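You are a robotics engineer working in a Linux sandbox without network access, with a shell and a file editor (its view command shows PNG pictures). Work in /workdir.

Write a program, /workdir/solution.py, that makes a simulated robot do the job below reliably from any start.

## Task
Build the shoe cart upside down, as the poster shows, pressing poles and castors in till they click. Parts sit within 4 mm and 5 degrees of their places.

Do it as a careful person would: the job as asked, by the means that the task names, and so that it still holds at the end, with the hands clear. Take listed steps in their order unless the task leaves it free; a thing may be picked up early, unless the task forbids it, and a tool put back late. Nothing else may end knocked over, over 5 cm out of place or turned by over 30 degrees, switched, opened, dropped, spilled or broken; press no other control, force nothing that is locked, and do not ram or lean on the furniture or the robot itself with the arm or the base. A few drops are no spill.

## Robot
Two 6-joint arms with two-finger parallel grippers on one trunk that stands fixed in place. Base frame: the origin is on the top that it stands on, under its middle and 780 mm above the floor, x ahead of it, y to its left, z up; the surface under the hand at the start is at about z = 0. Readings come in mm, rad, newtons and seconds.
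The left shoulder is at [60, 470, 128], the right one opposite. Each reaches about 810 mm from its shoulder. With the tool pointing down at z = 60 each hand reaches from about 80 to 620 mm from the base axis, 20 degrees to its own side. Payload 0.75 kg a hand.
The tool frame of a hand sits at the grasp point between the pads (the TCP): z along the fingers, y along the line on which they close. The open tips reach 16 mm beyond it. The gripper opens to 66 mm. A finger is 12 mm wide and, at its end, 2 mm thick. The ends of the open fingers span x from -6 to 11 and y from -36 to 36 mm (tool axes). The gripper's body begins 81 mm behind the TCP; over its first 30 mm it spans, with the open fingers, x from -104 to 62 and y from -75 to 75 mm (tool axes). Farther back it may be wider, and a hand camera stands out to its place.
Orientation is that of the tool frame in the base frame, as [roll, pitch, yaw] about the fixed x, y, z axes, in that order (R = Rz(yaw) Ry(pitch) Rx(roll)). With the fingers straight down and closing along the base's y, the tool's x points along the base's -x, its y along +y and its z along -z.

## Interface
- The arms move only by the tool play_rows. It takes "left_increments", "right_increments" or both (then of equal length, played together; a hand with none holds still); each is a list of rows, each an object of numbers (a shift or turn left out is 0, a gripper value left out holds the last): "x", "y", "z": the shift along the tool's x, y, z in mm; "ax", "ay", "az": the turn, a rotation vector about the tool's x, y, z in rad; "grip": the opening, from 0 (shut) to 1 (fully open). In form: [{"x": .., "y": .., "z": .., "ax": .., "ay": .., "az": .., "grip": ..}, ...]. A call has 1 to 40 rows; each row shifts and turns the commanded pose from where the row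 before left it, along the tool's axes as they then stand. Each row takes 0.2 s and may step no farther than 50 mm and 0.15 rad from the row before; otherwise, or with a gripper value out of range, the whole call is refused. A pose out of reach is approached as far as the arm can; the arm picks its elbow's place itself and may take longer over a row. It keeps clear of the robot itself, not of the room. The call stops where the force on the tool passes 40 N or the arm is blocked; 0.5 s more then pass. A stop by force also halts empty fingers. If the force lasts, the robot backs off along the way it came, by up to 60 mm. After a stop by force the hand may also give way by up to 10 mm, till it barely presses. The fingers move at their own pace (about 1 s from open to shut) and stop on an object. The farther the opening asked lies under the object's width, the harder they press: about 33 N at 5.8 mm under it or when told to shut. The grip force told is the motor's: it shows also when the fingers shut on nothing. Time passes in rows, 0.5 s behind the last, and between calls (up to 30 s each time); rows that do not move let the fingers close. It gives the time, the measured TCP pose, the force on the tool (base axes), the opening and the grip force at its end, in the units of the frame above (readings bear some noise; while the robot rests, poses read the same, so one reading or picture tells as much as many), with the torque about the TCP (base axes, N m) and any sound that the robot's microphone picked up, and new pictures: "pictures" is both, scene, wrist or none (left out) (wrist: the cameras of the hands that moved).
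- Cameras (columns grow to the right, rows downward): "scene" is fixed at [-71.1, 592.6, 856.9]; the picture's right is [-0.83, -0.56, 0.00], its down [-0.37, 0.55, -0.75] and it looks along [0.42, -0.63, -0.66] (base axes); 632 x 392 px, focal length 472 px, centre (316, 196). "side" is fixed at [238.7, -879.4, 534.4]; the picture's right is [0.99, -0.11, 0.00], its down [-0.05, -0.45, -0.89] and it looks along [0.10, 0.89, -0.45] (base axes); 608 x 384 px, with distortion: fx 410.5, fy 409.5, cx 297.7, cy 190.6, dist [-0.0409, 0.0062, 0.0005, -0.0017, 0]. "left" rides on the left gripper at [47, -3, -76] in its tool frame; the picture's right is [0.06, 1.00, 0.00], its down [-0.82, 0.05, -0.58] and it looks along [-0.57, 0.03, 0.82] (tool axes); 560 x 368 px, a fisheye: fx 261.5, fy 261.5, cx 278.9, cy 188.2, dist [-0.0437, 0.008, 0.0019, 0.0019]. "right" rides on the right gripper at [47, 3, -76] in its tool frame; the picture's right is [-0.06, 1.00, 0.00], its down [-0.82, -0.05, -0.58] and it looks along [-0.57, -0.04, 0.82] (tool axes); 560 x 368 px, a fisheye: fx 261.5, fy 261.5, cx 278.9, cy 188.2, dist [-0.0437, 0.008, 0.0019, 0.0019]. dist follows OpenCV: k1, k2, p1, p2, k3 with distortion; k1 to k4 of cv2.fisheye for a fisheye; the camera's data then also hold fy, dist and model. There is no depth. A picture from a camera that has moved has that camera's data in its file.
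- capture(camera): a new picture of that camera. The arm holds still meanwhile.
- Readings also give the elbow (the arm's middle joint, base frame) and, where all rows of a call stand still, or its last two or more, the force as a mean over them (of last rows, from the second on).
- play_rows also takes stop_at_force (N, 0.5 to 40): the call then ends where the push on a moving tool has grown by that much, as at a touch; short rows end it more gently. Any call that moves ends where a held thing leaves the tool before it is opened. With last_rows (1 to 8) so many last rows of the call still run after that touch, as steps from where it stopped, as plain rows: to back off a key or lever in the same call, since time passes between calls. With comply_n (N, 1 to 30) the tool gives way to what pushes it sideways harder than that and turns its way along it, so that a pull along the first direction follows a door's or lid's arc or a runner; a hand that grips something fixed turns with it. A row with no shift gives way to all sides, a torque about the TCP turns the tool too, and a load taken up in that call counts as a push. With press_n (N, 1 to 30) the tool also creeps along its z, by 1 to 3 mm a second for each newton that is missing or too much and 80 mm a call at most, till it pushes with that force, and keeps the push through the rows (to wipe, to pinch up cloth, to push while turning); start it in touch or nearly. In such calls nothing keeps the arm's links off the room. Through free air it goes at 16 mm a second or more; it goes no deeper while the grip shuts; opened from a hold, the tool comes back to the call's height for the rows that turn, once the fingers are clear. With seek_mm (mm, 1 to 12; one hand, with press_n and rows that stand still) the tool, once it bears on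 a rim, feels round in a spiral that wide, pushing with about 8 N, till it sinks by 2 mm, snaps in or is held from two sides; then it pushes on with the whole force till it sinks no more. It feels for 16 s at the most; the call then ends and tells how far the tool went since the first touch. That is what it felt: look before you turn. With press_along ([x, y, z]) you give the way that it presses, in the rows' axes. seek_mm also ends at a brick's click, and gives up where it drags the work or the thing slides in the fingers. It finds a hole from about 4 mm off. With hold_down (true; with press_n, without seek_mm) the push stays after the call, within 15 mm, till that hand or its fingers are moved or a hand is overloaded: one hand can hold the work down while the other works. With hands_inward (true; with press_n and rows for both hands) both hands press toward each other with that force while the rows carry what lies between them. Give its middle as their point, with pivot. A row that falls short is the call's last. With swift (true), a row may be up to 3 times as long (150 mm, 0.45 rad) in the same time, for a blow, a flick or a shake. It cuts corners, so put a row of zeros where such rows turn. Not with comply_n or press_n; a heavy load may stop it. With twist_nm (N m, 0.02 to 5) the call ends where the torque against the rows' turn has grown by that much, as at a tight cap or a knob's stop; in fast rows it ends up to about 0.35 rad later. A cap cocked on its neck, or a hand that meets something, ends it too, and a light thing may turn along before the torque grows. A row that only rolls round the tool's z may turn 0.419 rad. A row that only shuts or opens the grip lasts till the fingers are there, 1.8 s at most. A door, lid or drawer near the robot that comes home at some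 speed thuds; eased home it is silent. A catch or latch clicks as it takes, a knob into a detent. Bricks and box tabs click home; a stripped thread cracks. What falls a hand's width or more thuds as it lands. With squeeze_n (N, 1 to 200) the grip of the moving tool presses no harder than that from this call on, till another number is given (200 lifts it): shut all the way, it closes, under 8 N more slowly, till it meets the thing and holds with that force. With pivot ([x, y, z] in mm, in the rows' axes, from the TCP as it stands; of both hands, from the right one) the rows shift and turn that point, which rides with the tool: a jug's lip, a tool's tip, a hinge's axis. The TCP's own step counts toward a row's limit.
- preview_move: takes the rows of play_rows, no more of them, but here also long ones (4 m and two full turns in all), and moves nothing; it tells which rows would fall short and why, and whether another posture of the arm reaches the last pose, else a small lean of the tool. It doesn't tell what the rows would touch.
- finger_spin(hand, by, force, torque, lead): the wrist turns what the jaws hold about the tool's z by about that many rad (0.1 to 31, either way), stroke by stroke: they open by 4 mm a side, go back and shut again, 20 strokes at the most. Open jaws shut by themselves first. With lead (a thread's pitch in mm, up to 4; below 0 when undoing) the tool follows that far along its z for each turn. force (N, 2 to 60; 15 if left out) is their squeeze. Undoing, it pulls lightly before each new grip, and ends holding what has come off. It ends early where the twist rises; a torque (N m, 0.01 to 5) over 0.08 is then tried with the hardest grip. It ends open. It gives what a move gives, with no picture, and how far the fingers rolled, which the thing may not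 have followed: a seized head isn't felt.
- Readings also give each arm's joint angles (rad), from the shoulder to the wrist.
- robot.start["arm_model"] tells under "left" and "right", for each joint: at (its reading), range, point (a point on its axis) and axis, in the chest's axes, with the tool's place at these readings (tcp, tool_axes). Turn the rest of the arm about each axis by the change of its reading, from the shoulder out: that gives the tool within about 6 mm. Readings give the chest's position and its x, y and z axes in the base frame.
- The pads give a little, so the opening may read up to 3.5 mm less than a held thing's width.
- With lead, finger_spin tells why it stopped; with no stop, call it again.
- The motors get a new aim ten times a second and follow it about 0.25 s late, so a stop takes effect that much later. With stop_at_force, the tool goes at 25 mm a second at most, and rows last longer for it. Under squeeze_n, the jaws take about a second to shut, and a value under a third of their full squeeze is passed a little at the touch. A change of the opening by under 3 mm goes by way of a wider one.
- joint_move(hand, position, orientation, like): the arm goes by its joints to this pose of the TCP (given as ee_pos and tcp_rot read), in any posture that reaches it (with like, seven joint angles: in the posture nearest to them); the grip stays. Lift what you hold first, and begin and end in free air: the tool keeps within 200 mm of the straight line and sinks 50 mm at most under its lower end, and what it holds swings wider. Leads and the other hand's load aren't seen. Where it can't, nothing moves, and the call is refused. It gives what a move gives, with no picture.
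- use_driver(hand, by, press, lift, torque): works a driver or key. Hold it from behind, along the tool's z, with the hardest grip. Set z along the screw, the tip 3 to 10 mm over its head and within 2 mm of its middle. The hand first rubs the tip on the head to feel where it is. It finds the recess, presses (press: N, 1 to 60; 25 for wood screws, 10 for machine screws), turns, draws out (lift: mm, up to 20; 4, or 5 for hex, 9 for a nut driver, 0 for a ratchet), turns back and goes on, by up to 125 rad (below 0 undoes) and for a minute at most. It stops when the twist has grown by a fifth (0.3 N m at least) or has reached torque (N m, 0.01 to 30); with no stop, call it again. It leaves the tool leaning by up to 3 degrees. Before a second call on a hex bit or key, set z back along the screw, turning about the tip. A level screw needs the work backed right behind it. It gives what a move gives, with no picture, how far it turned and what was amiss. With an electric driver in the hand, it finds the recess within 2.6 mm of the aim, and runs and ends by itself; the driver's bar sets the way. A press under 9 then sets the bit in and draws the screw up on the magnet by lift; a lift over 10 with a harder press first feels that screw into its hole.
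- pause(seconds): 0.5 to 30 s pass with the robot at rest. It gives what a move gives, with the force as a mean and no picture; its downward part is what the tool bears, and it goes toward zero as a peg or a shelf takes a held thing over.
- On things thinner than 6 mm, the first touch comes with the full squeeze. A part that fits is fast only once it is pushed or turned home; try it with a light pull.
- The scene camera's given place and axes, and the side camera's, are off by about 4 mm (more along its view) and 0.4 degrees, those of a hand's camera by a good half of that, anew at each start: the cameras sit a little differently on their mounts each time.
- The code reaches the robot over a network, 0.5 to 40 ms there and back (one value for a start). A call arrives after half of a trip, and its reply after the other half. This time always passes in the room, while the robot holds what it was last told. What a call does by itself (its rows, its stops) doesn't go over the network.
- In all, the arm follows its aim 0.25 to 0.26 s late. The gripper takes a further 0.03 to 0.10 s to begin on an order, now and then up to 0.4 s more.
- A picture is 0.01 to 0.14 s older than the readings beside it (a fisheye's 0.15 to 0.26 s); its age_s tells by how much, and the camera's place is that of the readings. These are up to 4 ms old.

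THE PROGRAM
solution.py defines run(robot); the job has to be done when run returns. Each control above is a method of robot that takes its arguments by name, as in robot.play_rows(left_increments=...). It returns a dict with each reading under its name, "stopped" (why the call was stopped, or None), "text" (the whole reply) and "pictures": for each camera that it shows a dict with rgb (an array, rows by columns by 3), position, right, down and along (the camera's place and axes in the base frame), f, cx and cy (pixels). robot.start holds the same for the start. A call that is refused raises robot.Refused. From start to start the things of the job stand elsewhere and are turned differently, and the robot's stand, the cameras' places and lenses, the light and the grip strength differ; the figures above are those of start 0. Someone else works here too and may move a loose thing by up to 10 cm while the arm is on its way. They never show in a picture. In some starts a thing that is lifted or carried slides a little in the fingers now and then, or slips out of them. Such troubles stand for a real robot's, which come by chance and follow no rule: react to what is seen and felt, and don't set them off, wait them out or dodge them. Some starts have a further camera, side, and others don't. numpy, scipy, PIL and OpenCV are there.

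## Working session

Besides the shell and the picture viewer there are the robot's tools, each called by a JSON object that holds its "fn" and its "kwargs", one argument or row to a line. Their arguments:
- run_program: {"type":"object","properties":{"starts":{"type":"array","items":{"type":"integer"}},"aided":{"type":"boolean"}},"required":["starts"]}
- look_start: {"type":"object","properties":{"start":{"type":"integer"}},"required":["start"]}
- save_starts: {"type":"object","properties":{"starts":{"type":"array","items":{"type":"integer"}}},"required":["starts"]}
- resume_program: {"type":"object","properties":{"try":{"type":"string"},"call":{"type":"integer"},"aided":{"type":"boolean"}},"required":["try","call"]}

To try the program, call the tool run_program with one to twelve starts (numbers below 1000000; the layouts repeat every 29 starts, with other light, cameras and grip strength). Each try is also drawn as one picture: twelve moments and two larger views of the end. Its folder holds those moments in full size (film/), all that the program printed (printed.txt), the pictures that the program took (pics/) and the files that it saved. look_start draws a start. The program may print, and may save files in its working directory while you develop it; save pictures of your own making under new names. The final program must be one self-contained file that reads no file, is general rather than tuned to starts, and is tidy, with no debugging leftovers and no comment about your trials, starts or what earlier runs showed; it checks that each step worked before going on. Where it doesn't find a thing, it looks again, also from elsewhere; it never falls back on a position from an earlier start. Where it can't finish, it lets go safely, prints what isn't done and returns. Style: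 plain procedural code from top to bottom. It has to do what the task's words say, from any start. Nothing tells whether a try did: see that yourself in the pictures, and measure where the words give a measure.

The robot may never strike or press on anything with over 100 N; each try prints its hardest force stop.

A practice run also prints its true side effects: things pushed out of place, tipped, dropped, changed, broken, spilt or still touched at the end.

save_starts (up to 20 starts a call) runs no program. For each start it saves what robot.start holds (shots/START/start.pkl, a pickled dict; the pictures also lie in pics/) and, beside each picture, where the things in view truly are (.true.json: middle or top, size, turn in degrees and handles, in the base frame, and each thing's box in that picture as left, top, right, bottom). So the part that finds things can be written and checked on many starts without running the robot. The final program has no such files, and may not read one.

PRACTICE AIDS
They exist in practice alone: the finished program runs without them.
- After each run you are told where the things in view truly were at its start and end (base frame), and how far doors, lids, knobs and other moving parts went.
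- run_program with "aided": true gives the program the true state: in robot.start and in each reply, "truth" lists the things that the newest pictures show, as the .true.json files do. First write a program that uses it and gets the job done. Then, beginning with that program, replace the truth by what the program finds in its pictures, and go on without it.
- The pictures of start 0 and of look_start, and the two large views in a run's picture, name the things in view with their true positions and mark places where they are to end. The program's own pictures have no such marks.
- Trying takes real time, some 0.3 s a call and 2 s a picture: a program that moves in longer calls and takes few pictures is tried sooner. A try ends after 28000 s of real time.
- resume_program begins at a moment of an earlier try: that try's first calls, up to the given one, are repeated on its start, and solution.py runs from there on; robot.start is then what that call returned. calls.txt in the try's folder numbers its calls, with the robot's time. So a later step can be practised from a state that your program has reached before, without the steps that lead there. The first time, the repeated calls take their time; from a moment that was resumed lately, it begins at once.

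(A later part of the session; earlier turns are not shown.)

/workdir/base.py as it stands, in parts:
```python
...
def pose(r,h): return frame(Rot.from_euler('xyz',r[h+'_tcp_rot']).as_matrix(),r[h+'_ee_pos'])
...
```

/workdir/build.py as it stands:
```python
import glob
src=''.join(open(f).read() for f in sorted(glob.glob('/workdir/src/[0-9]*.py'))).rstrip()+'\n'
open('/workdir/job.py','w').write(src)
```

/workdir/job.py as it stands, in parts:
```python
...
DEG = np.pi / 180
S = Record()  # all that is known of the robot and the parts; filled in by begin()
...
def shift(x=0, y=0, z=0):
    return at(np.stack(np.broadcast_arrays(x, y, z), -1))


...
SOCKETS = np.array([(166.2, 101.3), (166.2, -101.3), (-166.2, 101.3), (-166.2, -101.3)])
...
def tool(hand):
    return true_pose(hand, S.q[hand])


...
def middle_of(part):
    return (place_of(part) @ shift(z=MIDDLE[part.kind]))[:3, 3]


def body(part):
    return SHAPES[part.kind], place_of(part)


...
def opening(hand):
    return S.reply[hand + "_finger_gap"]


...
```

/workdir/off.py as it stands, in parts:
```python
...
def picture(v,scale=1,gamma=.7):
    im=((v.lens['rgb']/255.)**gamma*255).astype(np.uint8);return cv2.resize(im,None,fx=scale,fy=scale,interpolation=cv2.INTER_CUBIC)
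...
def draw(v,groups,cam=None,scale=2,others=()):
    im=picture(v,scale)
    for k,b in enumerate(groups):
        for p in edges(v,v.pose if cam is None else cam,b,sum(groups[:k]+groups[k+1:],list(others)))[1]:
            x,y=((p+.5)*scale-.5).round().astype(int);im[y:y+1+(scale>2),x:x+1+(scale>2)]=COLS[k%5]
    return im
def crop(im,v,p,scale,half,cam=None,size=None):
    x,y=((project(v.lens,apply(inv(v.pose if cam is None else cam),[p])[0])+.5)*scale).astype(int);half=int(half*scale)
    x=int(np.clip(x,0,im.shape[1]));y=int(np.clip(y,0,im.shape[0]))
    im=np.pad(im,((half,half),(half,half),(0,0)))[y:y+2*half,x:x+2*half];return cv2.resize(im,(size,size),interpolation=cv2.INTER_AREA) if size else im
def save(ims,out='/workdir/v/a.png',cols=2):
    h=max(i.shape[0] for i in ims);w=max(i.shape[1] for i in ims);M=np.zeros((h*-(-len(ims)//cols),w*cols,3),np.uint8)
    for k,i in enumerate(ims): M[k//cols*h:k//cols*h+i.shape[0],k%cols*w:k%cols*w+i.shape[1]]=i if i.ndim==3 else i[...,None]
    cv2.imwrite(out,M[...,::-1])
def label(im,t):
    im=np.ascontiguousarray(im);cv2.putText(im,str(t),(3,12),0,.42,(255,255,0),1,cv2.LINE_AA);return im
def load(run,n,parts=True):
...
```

```bash
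cd /workdir; cat > t57.py <<'E'
from off import *
ims=[]
for run,n,c in [('027_start10',137,0),('027_start10',138,0),('027_start12',139,0),('027_start12',140,0),('027_start12',147,1),('027_start12',148,1),('027_start12',149,1),('027_start10',133,0)]:
    try: v=load(run,n)
    except Exception as e: print(e);continue
    p=(S.white.pose@shift(*SOCKETS[c],345))[:3,3]
    im=picture(v,5,.45);ims.append(label(crop(im,v,p,5,60,size=420),f'{run} {n} {v.camera}'))
save(ims,cols=4)
E
python t57.py
```

```text
list index out of range
```

View /workdir/v/a.png

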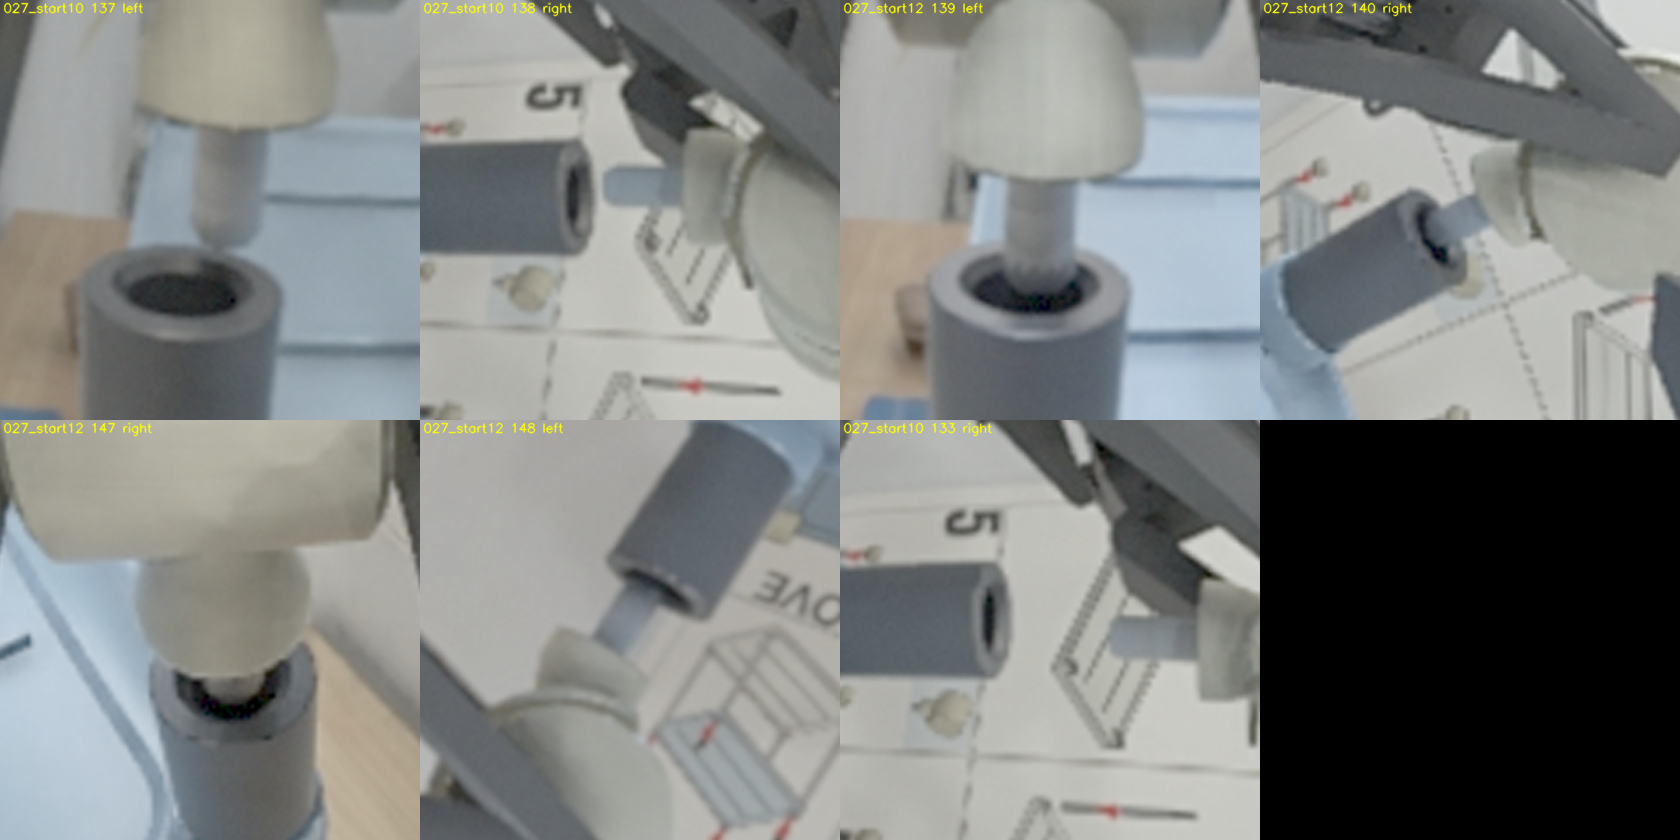

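```bash
cd /workdir; cat > t58.py <<'E'
from off import *
import sys
ims=[]
for a in sys.argv[2:]:
    run,n=a.split(':');v=load(sys.argv[1]+'_start'+run,int(n))
    cs=[p for p in S.parts if p.kind=='castor'];T=tool(v.camera)
    p=min(cs,key=lambda p:norm(middle_of(p)-(T@shift(z=30))[:3,3]))
    ts=[t for t in v.truth or [] if t['name']=='castor'];m=(p.pose@shift(11.7,0,22))[:3,3]
    t=min(ts,key=lambda t:norm(m-t['centre'])) if ts else None
    print(a,v.camera,'mine',m.round(),'tilt %.0f'%(np.arccos(p.pose[2,2])/DEG),t and (t['centre'],t['yaw'],t['tilt']),'gap',opening(v.camera))
    im=draw(v,[[body(p)]],scale=3);ims.append(label(crop(im,v,middle_of(p),3,95,size=400),a))
save(ims,cols=4)
E
python t58.py 027 25:137 25:138 25:142 25:143 25:147 25:148 25:149 25:150 4:145 4:146 4:150 4:151 4:155 4:156 4:157 4:158
```

```text
25:137 right mine [ 487. -191.   25.] tilt 91 ([491.0, -189.0, 26.0], -5.0, 90) gap 24.2
25:138 right mine [ 490. -192.   29.] tilt 92 ([491.0, -189.0, 26.0], -5.0, 90) gap 24.2
25:142 right mine [ 488. -187.   25.] tilt 89 ([490.0, -185.0, 26.0], -12.0, 90) gap 59.5
25:143 right mine [ 491. -189.   28.] tilt 91 ([490.0, -185.0, 26.0], -12.0, 90) gap 59.5
25:147 right mine [ 187. -158.   14.] tilt 94 ([188.0, -152.0, 18.0], -100.0, 90) gap 58.6
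25:148 right mine [ 183. -155.   15.] tilt 92 ([188.0, -152.0, 18.0], -100.0, 90) gap 58.6
25:149 right mine [ 186. -155.   59.] tilt 92 ([183.0, -143.0, 67.0], 174.0, 90) gap 38.1
25:150 right mine [369.  -1. 351.] tilt 66 ([371.0, -2.0, 363.0], -101.0, 100) gap 38.1
4:145 right mine [576. -29.  17.] tilt 90 ([581.0, -31.0, 18.0], 62.0, 90) gap 58.8
4:146 right mine [571. -27.  16.] tilt 88 ([581.0, -31.0, 18.0], 62.0, 90) gap 58.8
4:150 right mine [559. -25.  13.] tilt 55 ([545.0, -22.0, 15.0], 80.0, 62) gap 50.5
4:151 right mine [555. -22.  11.] tilt 54 ([545.0, -22.0, 15.0], 80.0, 62) gap 50.5
4:155 right mine [594. -17.  14.] tilt 88 ([591.0, -16.0, 18.0], 73.0, 90) gap 59.3
4:156 right mine [590. -14.  16.] tilt 88 ([591.0, -16.0, 18.0], 73.0, 90) gap 59.3
4:157 right mine [592. -16.  55.] tilt 88 ([590.0, -24.0, 61.0], 3.0, 89) gap 38.6
4:158 right mine [ 179. -189.  273.] tilt 64 ([188.0, -191.0, 280.0], -179.0, 66) gap 38.6
```

View /workdir/v/a.png

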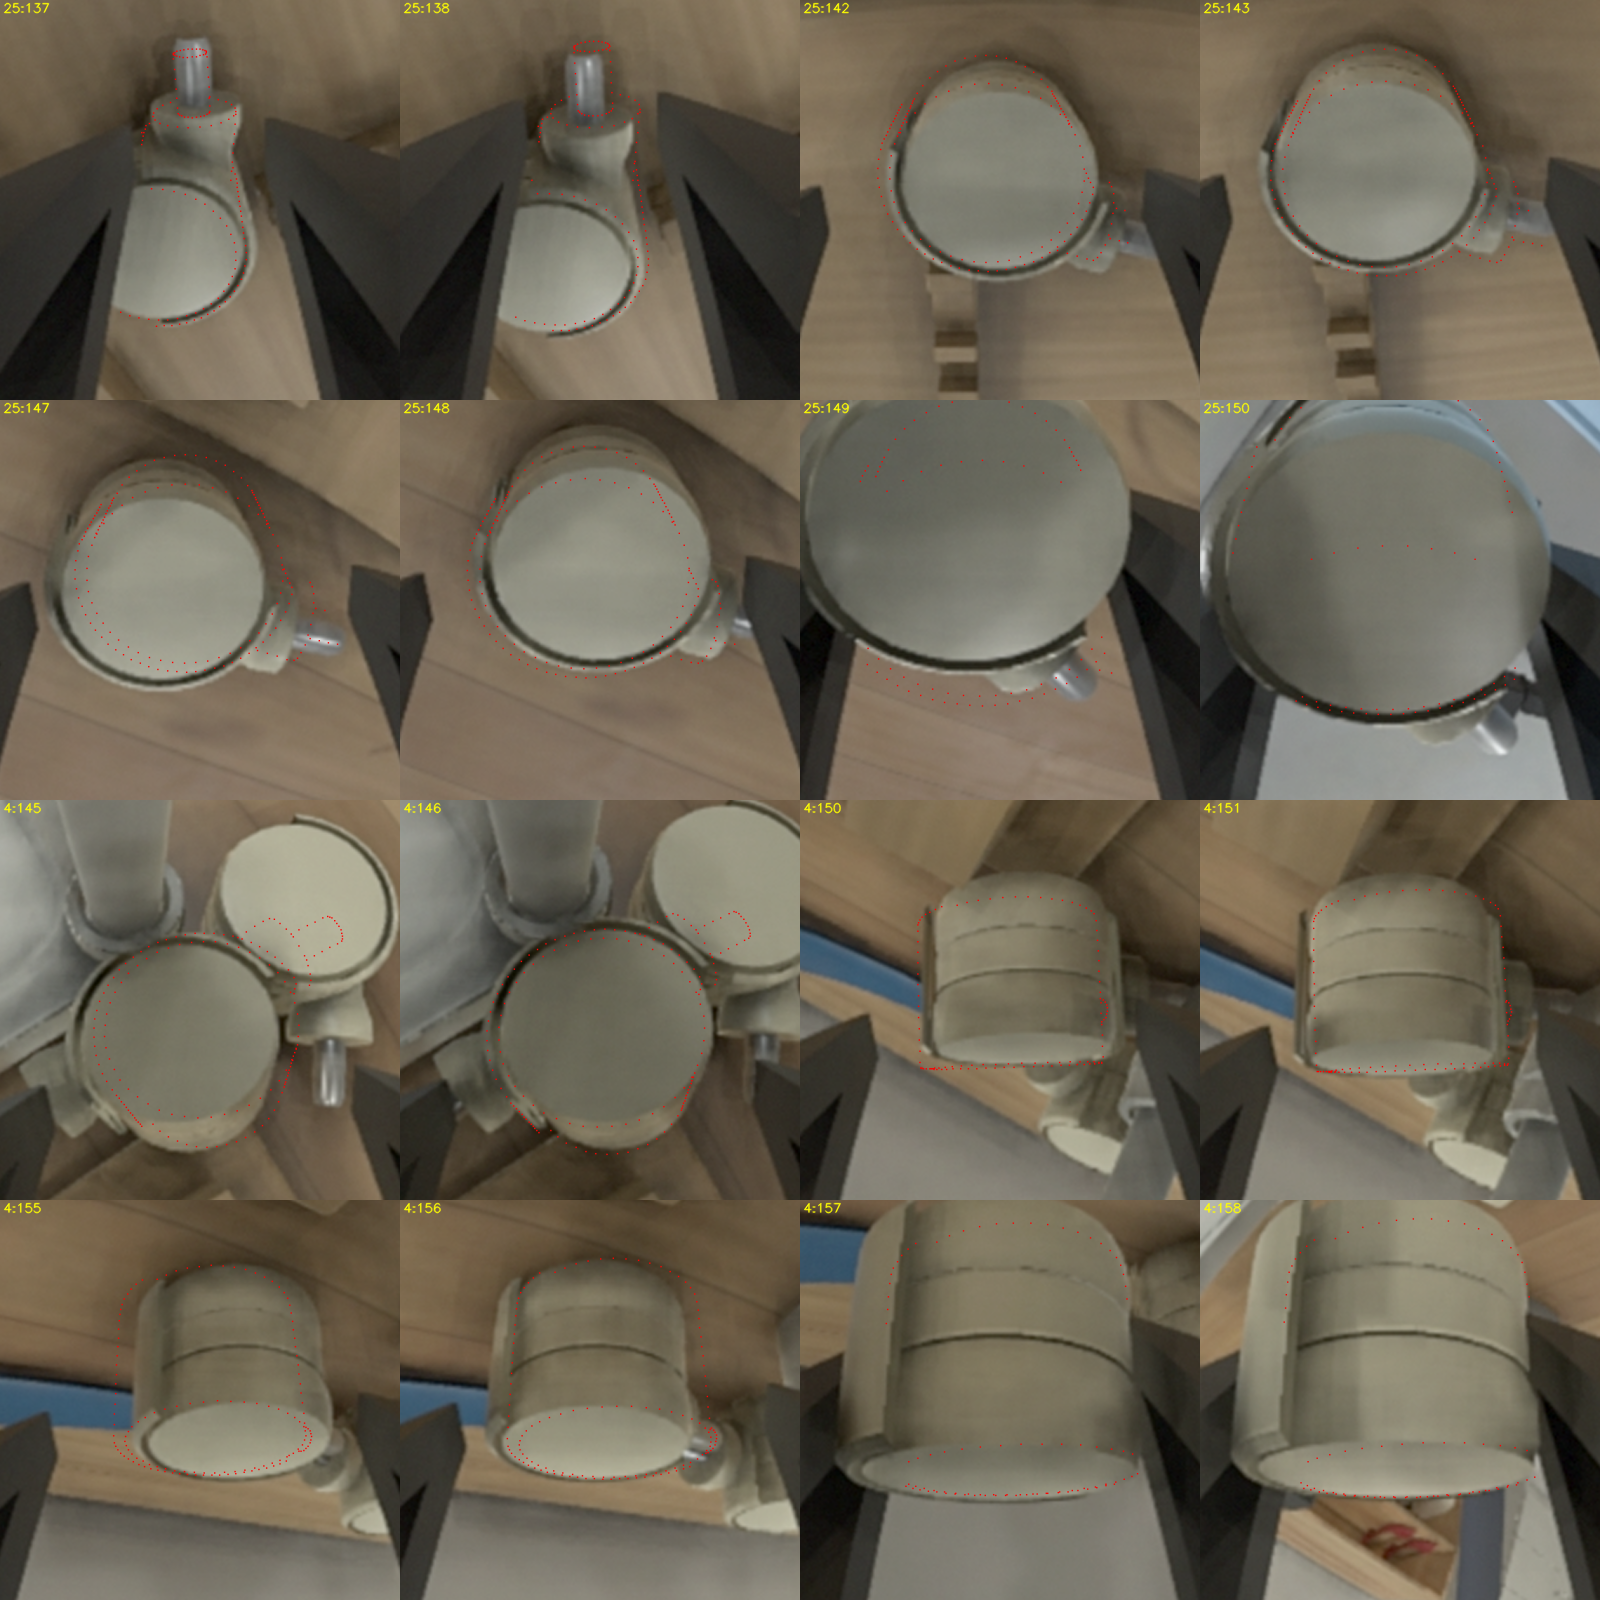

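```bash
cd /workdir; wc -l src/*.py; cat src/00* src/10* src/20* src/30* 2>/dev/null
```

```text
   108 src/10_geometry.py
   155 src/20_shapes.py
   106 src/30_arm.py
   161 src/40_paths.py
   136 src/50_motion.py
   317 src/60_vision.py
   212 src/70_find.py
   108 src/75_calibrate.py
   112 src/78_survey.py
   150 src/80_grips.py
   178 src/82_pick.py
   219 src/84_fit.py
   197 src/86_shelf.py
   131 src/95_job.py
  2290 total
"""Builds the shoe cart upside down: four poles into the white shelf, the blue shelf onto the
poles, then a sleeve and a castor at each corner.

Everything is located by fitting shape models to the edges in the pictures. The same fits
calibrate the arms, and guide each part onto its seat while the free hand's camera watches.
Lengths are in mm, angles in rad, and poses are 4x4 matrices (or stacks of them).
"""
from functools import lru_cache
from itertools import permutations, product
from types import SimpleNamespace as Record

import cv2
import numpy as np
from numpy.linalg import inv, norm
from scipy.optimize import least_squares
from scipy.spatial import ConvexHull
from scipy.spatial.transform import Rotation

DEG = np.pi / 180
S = Record()  # all that is known of the robot and the parts; filled in by begin()


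class Trouble(Exception):
    """A step did not work out."""


# ---------------------------------------------------------------- geometry

def unit(v):
    return v / np.maximum(norm(v, axis=-1, keepdims=True), 1e-12)


def grid(*axes):
    """All combinations of the given values, one to a row."""
    return np.stack(np.meshgrid(*axes, indexing="ij"), -1).reshape(-1, len(axes)).astype(float)


def steps(first, last, step):
    return np.arange(first, last + step / 2, step)


def frame(rotation, position):
    T = np.zeros(np.broadcast_shapes(np.shape(rotation)[:-2], np.shape(position)[:-1]) + (4, 4))
    T[..., :3, :3], T[..., :3, 3], T[..., 3, 3] = rotation, position, 1
    return T


def at(position):
    return frame(np.eye(3), position)


def shift(x=0, y=0, z=0):
    return at(np.stack(np.broadcast_arrays(x, y, z), -1))


def turn(axis, angle):
    i, j = (axis + 1) % 3, (axis + 2) % 3
    T = np.zeros(np.shape(angle) + (4, 4))
    T[..., axis, axis] = T[..., 3, 3] = 1
    T[..., i, i] = T[..., j, j] = np.cos(angle)
    T[..., j, i], T[..., i, j] = np.sin(angle), -np.sin(angle)
    return T


def rx(angle):
    return turn(0, angle)


def ry(angle):
    return turn(1, angle)


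def rz(angle):
    return turn(2, angle)


def twist(x):
    """The pose for a shift and a rotation vector."""
    x = np.array(x, float)
    return frame(Rotation.from_rotvec(x[..., 3:]).as_matrix(), x[..., :3])


def untwist(T):
    return np.concatenate([T[..., :3, 3], Rotation.from_matrix(T[..., :3, :3]).as_rotvec()], -1)


def apply(T, points):
    return np.asarray(points, float) @ np.swapaxes(T[..., :3, :3], -1, -2) + T[..., None, :3, 3]


def heading(T):
    return np.arctan2(T[1, 0], T[0, 0])


def raised(T, height):
    return shift(z=height) @ T


def backed(T, length):
    return T @ shift(z=-length)


def between(A, B, share):
    """Poses on the straight way from A to B."""
    x = untwist(inv(A) @ B)
    return A @ twist(np.multiply.outer(share, x))


# ---------------------------------------------------------------- shapes

def block(x, y, z, corner=0):
    """A box over the given ranges, its upright edges rounded: its middle, half sizes, radius."""
    low, high = np.array([x, y, z], float).T
    return at((low + high) / 2), (high - low) / 2 - [corner, corner, 0], corner


def rod(radius, z, x=0, y=0):
    return block((x - radius, x + radius), (y - radius, y + radius), z, radius)


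def moved(T, one):
    return (T @ one[0],) + one[1:]


def ring(radius, z, x=0, y=0, angles=steps(0, 345, 15) * DEG):
    return np.c_[x + radius * np.cos(angles), y + radius * np.sin(angles), np.full(len(angles), z)]


def hull(*points, creased=True):
    """A convex solid: its face planes, and its edges as two ends and two face normals each."""
    points = np.vstack(points)
    convex = ConvexHull(points)
    face, k = np.nonzero(convex.neighbors > np.arange(len(convex.neighbors))[:, None])
    normals = convex.equations[:, :3]
    edges = np.stack([points[convex.simplices[face, (k + 1) % 3]],
                      points[convex.simplices[face, (k + 2) % 3]],
                      normals[face], normals[convex.neighbors[face, k]]], 1)
    bend = (edges[:, 2] * edges[:, 3]).sum(1)
    middle = points.mean(0)
    return Record(points=points, planes=np.unique(convex.equations.round(5), axis=0),
                  edges=edges[bend < .9999], crease=creased & (bend[bend < .9999] < .6),
                  middle=middle, radius=norm(points - middle, axis=1).max())


def block_hull(one, creased=True):
    T, half, corner = one
    rims = [ring(corner, z, x, y) for x, y, z in grid(*zip(-half, half))]
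    return hull(apply(T, np.unique(np.vstack(rims), axis=0)), creased=creased)


def block_balls(one):
    """Balls (x, y, z, radius) that fill a block."""
    T, half, corner = one
    half = half + [corner, corner, 0]
    radius = half.min()
    counts = np.ceil(2 * (half - radius) / max(1.4 * radius, 9)).astype(int) + 1
    centres = grid(*[np.linspace(-a, a, n) for a, n in zip(half - radius, counts)])
    return np.c_[apply(T, centres), np.full(len(centres), radius)]


def loop(points, normal):
    """A closed line drawn on a face."""
    return np.stack([points, np.roll(points, -1, 0), np.broadcast_to(normal, points.shape)], 1)


def shape(blocks, solids=None, lines=(), step=3, colour=None):
    """Blocks and balls serve to keep clear of a thing, the rest to recognise it."""
    solids = [block_hull(b) for b in blocks] if solids is None else solids
    for one, other in permutations(solids, 2):
        outside = (one.edges[:, :2].mean(1) @ other.planes[:, :3].T + other.planes[:, 3]).max(1) > -.1
        one.edges, one.crease = one.edges[outside], one.crease[outside]
    return Record(blocks=blocks, balls=np.vstack([block_balls(b) for b in blocks]), solids=solids,
                  lines=np.vstack([np.zeros((0, 3, 3)), *lines]), step=step, colour=colour)


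def shelf_shape(bore, colour):
    slab = block((-180, 180), (-115, 115), (0, 24.2), 13)
    bosses = [rod(13.4, (24.2, SHELF_TOP), x, y) for x, y in SOCKETS]
    solids = [block_hull(b) for b in bosses]
    for solid in solids:  # a boss's top must not hide the edge of its bore, which lies just below
        solid.planes[solid.planes[:, 2] > .9, 3] += 1.5
    bores = [loop(ring(bore, 33, x, y)[::-1], (0, 0, 1)) for x, y in SOCKETS]
    deck = block((-180, 180), (-115, 115), (0, DECK), 13)
    return shape([deck] + bosses, [block_hull(slab, False)] + solids, bores, 5, colour)


def pole_shape():
    tube, tip = rod(8, (0, 260)), rod(5.5, (260, 308))
    point = hull(ring(5.5, 260), ring(5.5, 302), ring(3.5, 308))
    return shape([tube, tip], [block_hull(tube), point], step=4, colour=GREY)


def sleeve_shape():
    bores = [loop(ring(6, 0), (0, 0, -1)), loop(ring(6, 34), (0, 0, 1))]
    return shape([rod(11, (0, 34))], lines=bores, step=2.5, colour=BLACK)


def castor_shape():
    wheels, stem = moved(AXLE, rod(20, (-17.1, 17.1))), rod(3.9, (0, 15))
    arc = np.linspace(82, 276, 19) * DEG
    hood = hull(*[apply(AXLE, ring(22.4, z, angles=arc)) for z in (-16.8, 16.8)], creased=False)
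    solids = [block_hull(wheels), hood, hull(ring(10.2, 15), ring(7.8, 38.4)), block_hull(stem)]
    return shape([moved(AXLE, rod(21.5, (-17.5, 17.5))), rod(10.2, (15, 36)), stem], solids,
                 step=2.5, colour=CREAM)


def rack_shape():
    """The board with the poles' cradles and the castors' bar, about the middle of the poles."""
    board, bar = block((-175, 167), (-80, 190), (-28, -20)), block((-165, 165), (145, 173), (-20, 0))
    cradles = [block((x - 6, x + 6), (-74, 74), (-20, -3)) for x in (-112, 67)]
    return shape([board, bar] + cradles, [block_hull(board), block_hull(bar)], step=6, colour=WOOD)


@lru_cache(None)
def finger_shape(gap):
    """Both fingers in the tool frame, at an opening of so many whole mm."""
    pieces = [((-3, 9.5), (0, 4), (9, 17)), ((-6, 12.5), (0, 8), (-2, 9)),
              ((-10, 16), (0, 13), (-18, -2)), ((-15, 21), (0, 21), (-38, -18)),
              ((-19, 26), (4, 30), (-81, -38))]
    blade = np.array([(8.4, 0, 17), (-1.5, 0, 17), (8.4, 1.5, 17), (-1.5, 1.5, 17), (21, 6, -38),
                      (21, 21, -38), (-19, 6.5, -57), (-19, 22, -57), (10, 6, -60)])
    knuckle = np.vstack([ring(12, y, 14, -48)[:, [0, 2, 1]] for y in (7.5, 30)])
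    root = grid((-19, 23), (7, 28), (-57, -75))
    blocks = [block(x, sorted(side * (np.array(y) + gap / 2)), z)
              for side in (1, -1) for x, y, z in pieces]
    solids = [hull((points + [0, gap / 2, 0]) * [1, side, 1], creased=False)
              for points in (blade, knuckle, root) for side in (1, -1)]
    return shape(blocks, solids)


# A part's frame has z up as the part is fitted, and its origin at the part's lower end.
SOCKETS = np.array([(166.2, 101.3), (166.2, -101.3), (-166.2, 101.3), (-166.2, -101.3)])
DECK, SHELF_TOP = 20.5, 34
AXLE = shift(11.7, 0, 46.2) @ rx(90 * DEG)  # the frame of a castor's wheels, z along the axle
# Colours: brightness, redness and greenness against the white shelf (as logarithms), and their spread.
WHITE = (-.1, .02, 0), (.4, .13, .05)
BLUE = (-.2, -.35, .02), (.45, .17, .06)
GREY = (-.5, .01, 0), (.28, .12, .04)
BLACK = (-1.65, .01, -.015), (.6, .18, .06)
CREAM = (-.3, .18, .047), (.45, .11, .03)
WOOD = (-.68, .49, .03), (.6, .2, .06)
DARKEST = -1.9
SHAPES = {"white shelf": shelf_shape(8.3, WHITE), "blue shelf": shelf_shape(6.4, BLUE),
          "pole": pole_shape(), "sleeve": sleeve_shape(), "castor": castor_shape(),
          "rack": rack_shape()}
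# The cylinder by which a small part is first recognised, and where it is in the part.
DRUMS = {"sleeve": (shape([rod(11, (-17, 17))], step=2.5, colour=BLACK), shift(z=17)),
         "castor": (shape([rod(21.4, (-17, 17))], step=3.5, colour=CREAM), AXLE)}

PALM = shape([block((-25, 25), (-76, 76), (-117, -81)), block((28, 64), (-12, 12), (-102, -76)),
              block((-42, 20), (-22, 22), (-152, -117)), block((-122, -40), (-22, 22), (-152, -98)),
              rod(42, (-240, -150))])
FOREARM = shape([rod(34, (0, 270)), rod(45, (-40, 110))])
UPPER_ARM = shape([rod(48, (190, 330))])
ARM_BASE = shape([rod(105, (-128, -105)), rod(70, (-105, 45))])
MAST = shape([rod(55, (0, 105)), moved(shift(10, 0, 85) @ ry(-19 * DEG), rod(25, (0, 700)))])

# The table, the wall, the lamp over the table and the corner in which the tall things stand.
ROOM = [block((-300, 900), (-1200, 1200), (-100, 0)), block((745, 900), (-1200, 1200), (0, 1200)),
        block((560, 750), (-200, 600), (600, 1200)), block((535, 750), (415, 1200), (0, 280))]
SIDE_CLUTTER = [block((150, 750), (-1200, -420), (0, 50)), block((150, 750), (460, 1200), (0, 50))]


# ---------------------------------------------------------------- the arms' kinematics

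OTHER = {"left": "right", "right": "left"}
SENSE = {"left": -1, "right": 1}
SHOULDER = {"left": shift(60, 470, 128), "right": shift(60, -470, 128)}
UPPER_LENGTH, FOREARM_LENGTH, HAND_LENGTH, ELBOW_OFFSET = 305.94, 300, 199.7, .1974
# The ranges used keep the elbow bent, and the wrist on one side of its singularity.
LOW = np.array([-1.6, -1.5, .48, -2.95, .3, -2.95])
HIGH = np.array([2.4, 1.15, 2.8, 2.95, 2.12, 2.95])
REST = np.array([-.1, -.55, 1.75, 0, 1.75, 0])
BACKLASH = np.array([.25, .14, .13, .22, .15, .5]) * DEG
STIFFNESS = np.array([100, 200, 400, 72, 125, 30])  # N m / rad

# An arm's errors: six joint offsets, the sag of shoulder and elbow, the tool's shift and tilt,
# and the base's shift and tilt.
ERROR_SPREAD = np.array([.02, .008, .008, .04, .04, .04, .01, .01,
                         1.5, 1.5, 3, .003, .003, 4, 4, 3, .003, .003])


def links(hand, q):
    """The frames of the upper arm, the forearm and the tool, for joints as they are read."""
    q, sense = np.moveaxis(q, -1, 0), SENSE[hand]
    upper = SHOULDER[hand] @ rz(sense * q[0]) @ ry(q[1] + ELBOW_OFFSET)
    fore = upper @ shift(z=UPPER_LENGTH) @ ry(q[2] - ELBOW_OFFSET)
    wrist = fore @ shift(z=FOREARM_LENGTH) @ rz(sense * q[3]) @ ry(q[4]) @ rz(sense * q[5])
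    return upper, fore, wrist @ shift(z=HAND_LENGTH)


def read_pose(hand, q):
    return links(hand, q)[2]


def leverage(q):
    """How strongly the arm's weight turns each joint."""
    q = np.moveaxis(q, -1, 0)
    sin, cos = np.sin(q[1] + q[2]), np.cos(q[1] + q[2])
    elbow = sin + .27 * (sin * np.cos(q[4]) + cos * np.sin(q[4]) * np.cos(q[3]))
    return np.stack([0 * sin, elbow + 1.2 * np.sin(q[1] + ELBOW_OFFSET), elbow,
                     sin * np.sin(q[3]) * np.sin(q[4]),
                     sin * np.cos(q[3]) * np.cos(q[4]) + cos * np.sin(q[4]), 0 * sin], -1)


def joint_errors(q, errors):
    return errors[:6] + leverage(q) * [0, .5 * errors[6], .4 * errors[7], .004, -.007, 0]


def end_errors(hand, errors):
    """How the arm's base and its tool lie off their places."""
    base = SHOULDER[hand] @ twist(np.r_[errors[13:], 0]) @ inv(SHOULDER[hand])
    return base, twist(np.r_[errors[8:13], 0])


def true_pose(hand, q, errors=None):
    errors = S.errors[hand] if errors is None else errors
    base, tip = end_errors(hand, errors)
    return base @ read_pose(hand, q + joint_errors(q, errors)) @ tip


def tool(hand):
    return true_pose(hand, S.q[hand])


def posture(hand, T):
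    """The joint readings at which the tool truly is at T, and whether the arm can take them."""
    base, tip = end_errors(hand, S.errors[hand])
    T, sense = inv(base @ SHOULDER[hand]) @ T @ inv(tip), SENSE[hand]
    x, y, z = np.moveaxis(backed(T, HAND_LENGTH)[..., :3, 3], -1, 0)
    a, b, c = UPPER_LENGTH, FOREARM_LENGTH, np.sqrt(x * x + y * y + z * z)
    yaw, lean = np.arctan2(y, x), np.arctan2(np.hypot(x, y), z)
    upper = lean - np.arccos(np.clip((a * a + c * c - b * b) / (2 * a * c), -1, 1))
    fore = lean + np.arccos(np.clip((b * b + c * c - a * a) / (2 * b * c), -1, 1))
    W = ry(-fore) @ rz(-yaw) @ T
    q = np.stack([sense * yaw, upper - ELBOW_OFFSET, fore - upper + ELBOW_OFFSET,
                  sense * np.arctan2(W[..., 1, 2], W[..., 0, 2]),
                  np.arccos(np.clip(W[..., 2, 2], -1, 1)),
                  sense * np.arctan2(W[..., 2, 1], -W[..., 2, 0])], -1)
    q = q - joint_errors(q, S.errors[hand])
    return q, ((q > LOW) & (q < HIGH)).all(-1)


def strain(q):
    """A cost that grows as a posture nears the ends of the joints' ranges."""
    room = np.minimum(q - LOW, HIGH - q) / [.2, .2, .6, .3, .3, .3]
    return (np.clip(1 - room, 0, 1) ** 2).sum(-1)


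def jacobian(hand, q, pose=np.eye(4)):
    """For each joint's turn, the motion of a point that has that pose in the tool's frame."""
    poses = read_pose(hand, q + np.vstack([np.zeros(6), 1e-4 * np.eye(6)])) @ pose
    return (poses[1:, :3, 3] - poses[0, :3, 3]) * 1e4


def bend_under(hand, q, force):
    """How far the joints give to a force on the tool."""
    return jacobian(hand, q) @ force / STIFFNESS / 1000


def lead(hand, q, way):
    """How far the command has to lie beyond the joints for weight and for friction."""
    lever = leverage(q)
    weight = lever * [0, -14.5, 0, 6, -4.8, 0] + [0, 0, -6.5, 0, 0, 0]
    friction = [3.2, 8, 5.7, 3.2, 4, 4.5] + np.abs(lever) * [0, 7, 2.5, 3, 0, 0]
    load = WEIGHT[S.held[hand].kind] if S.held[hand] else 0
    return (weight + way * friction) / 1000 + way * BACKLASH + bend_under(hand, q, [0, 0, load])
```

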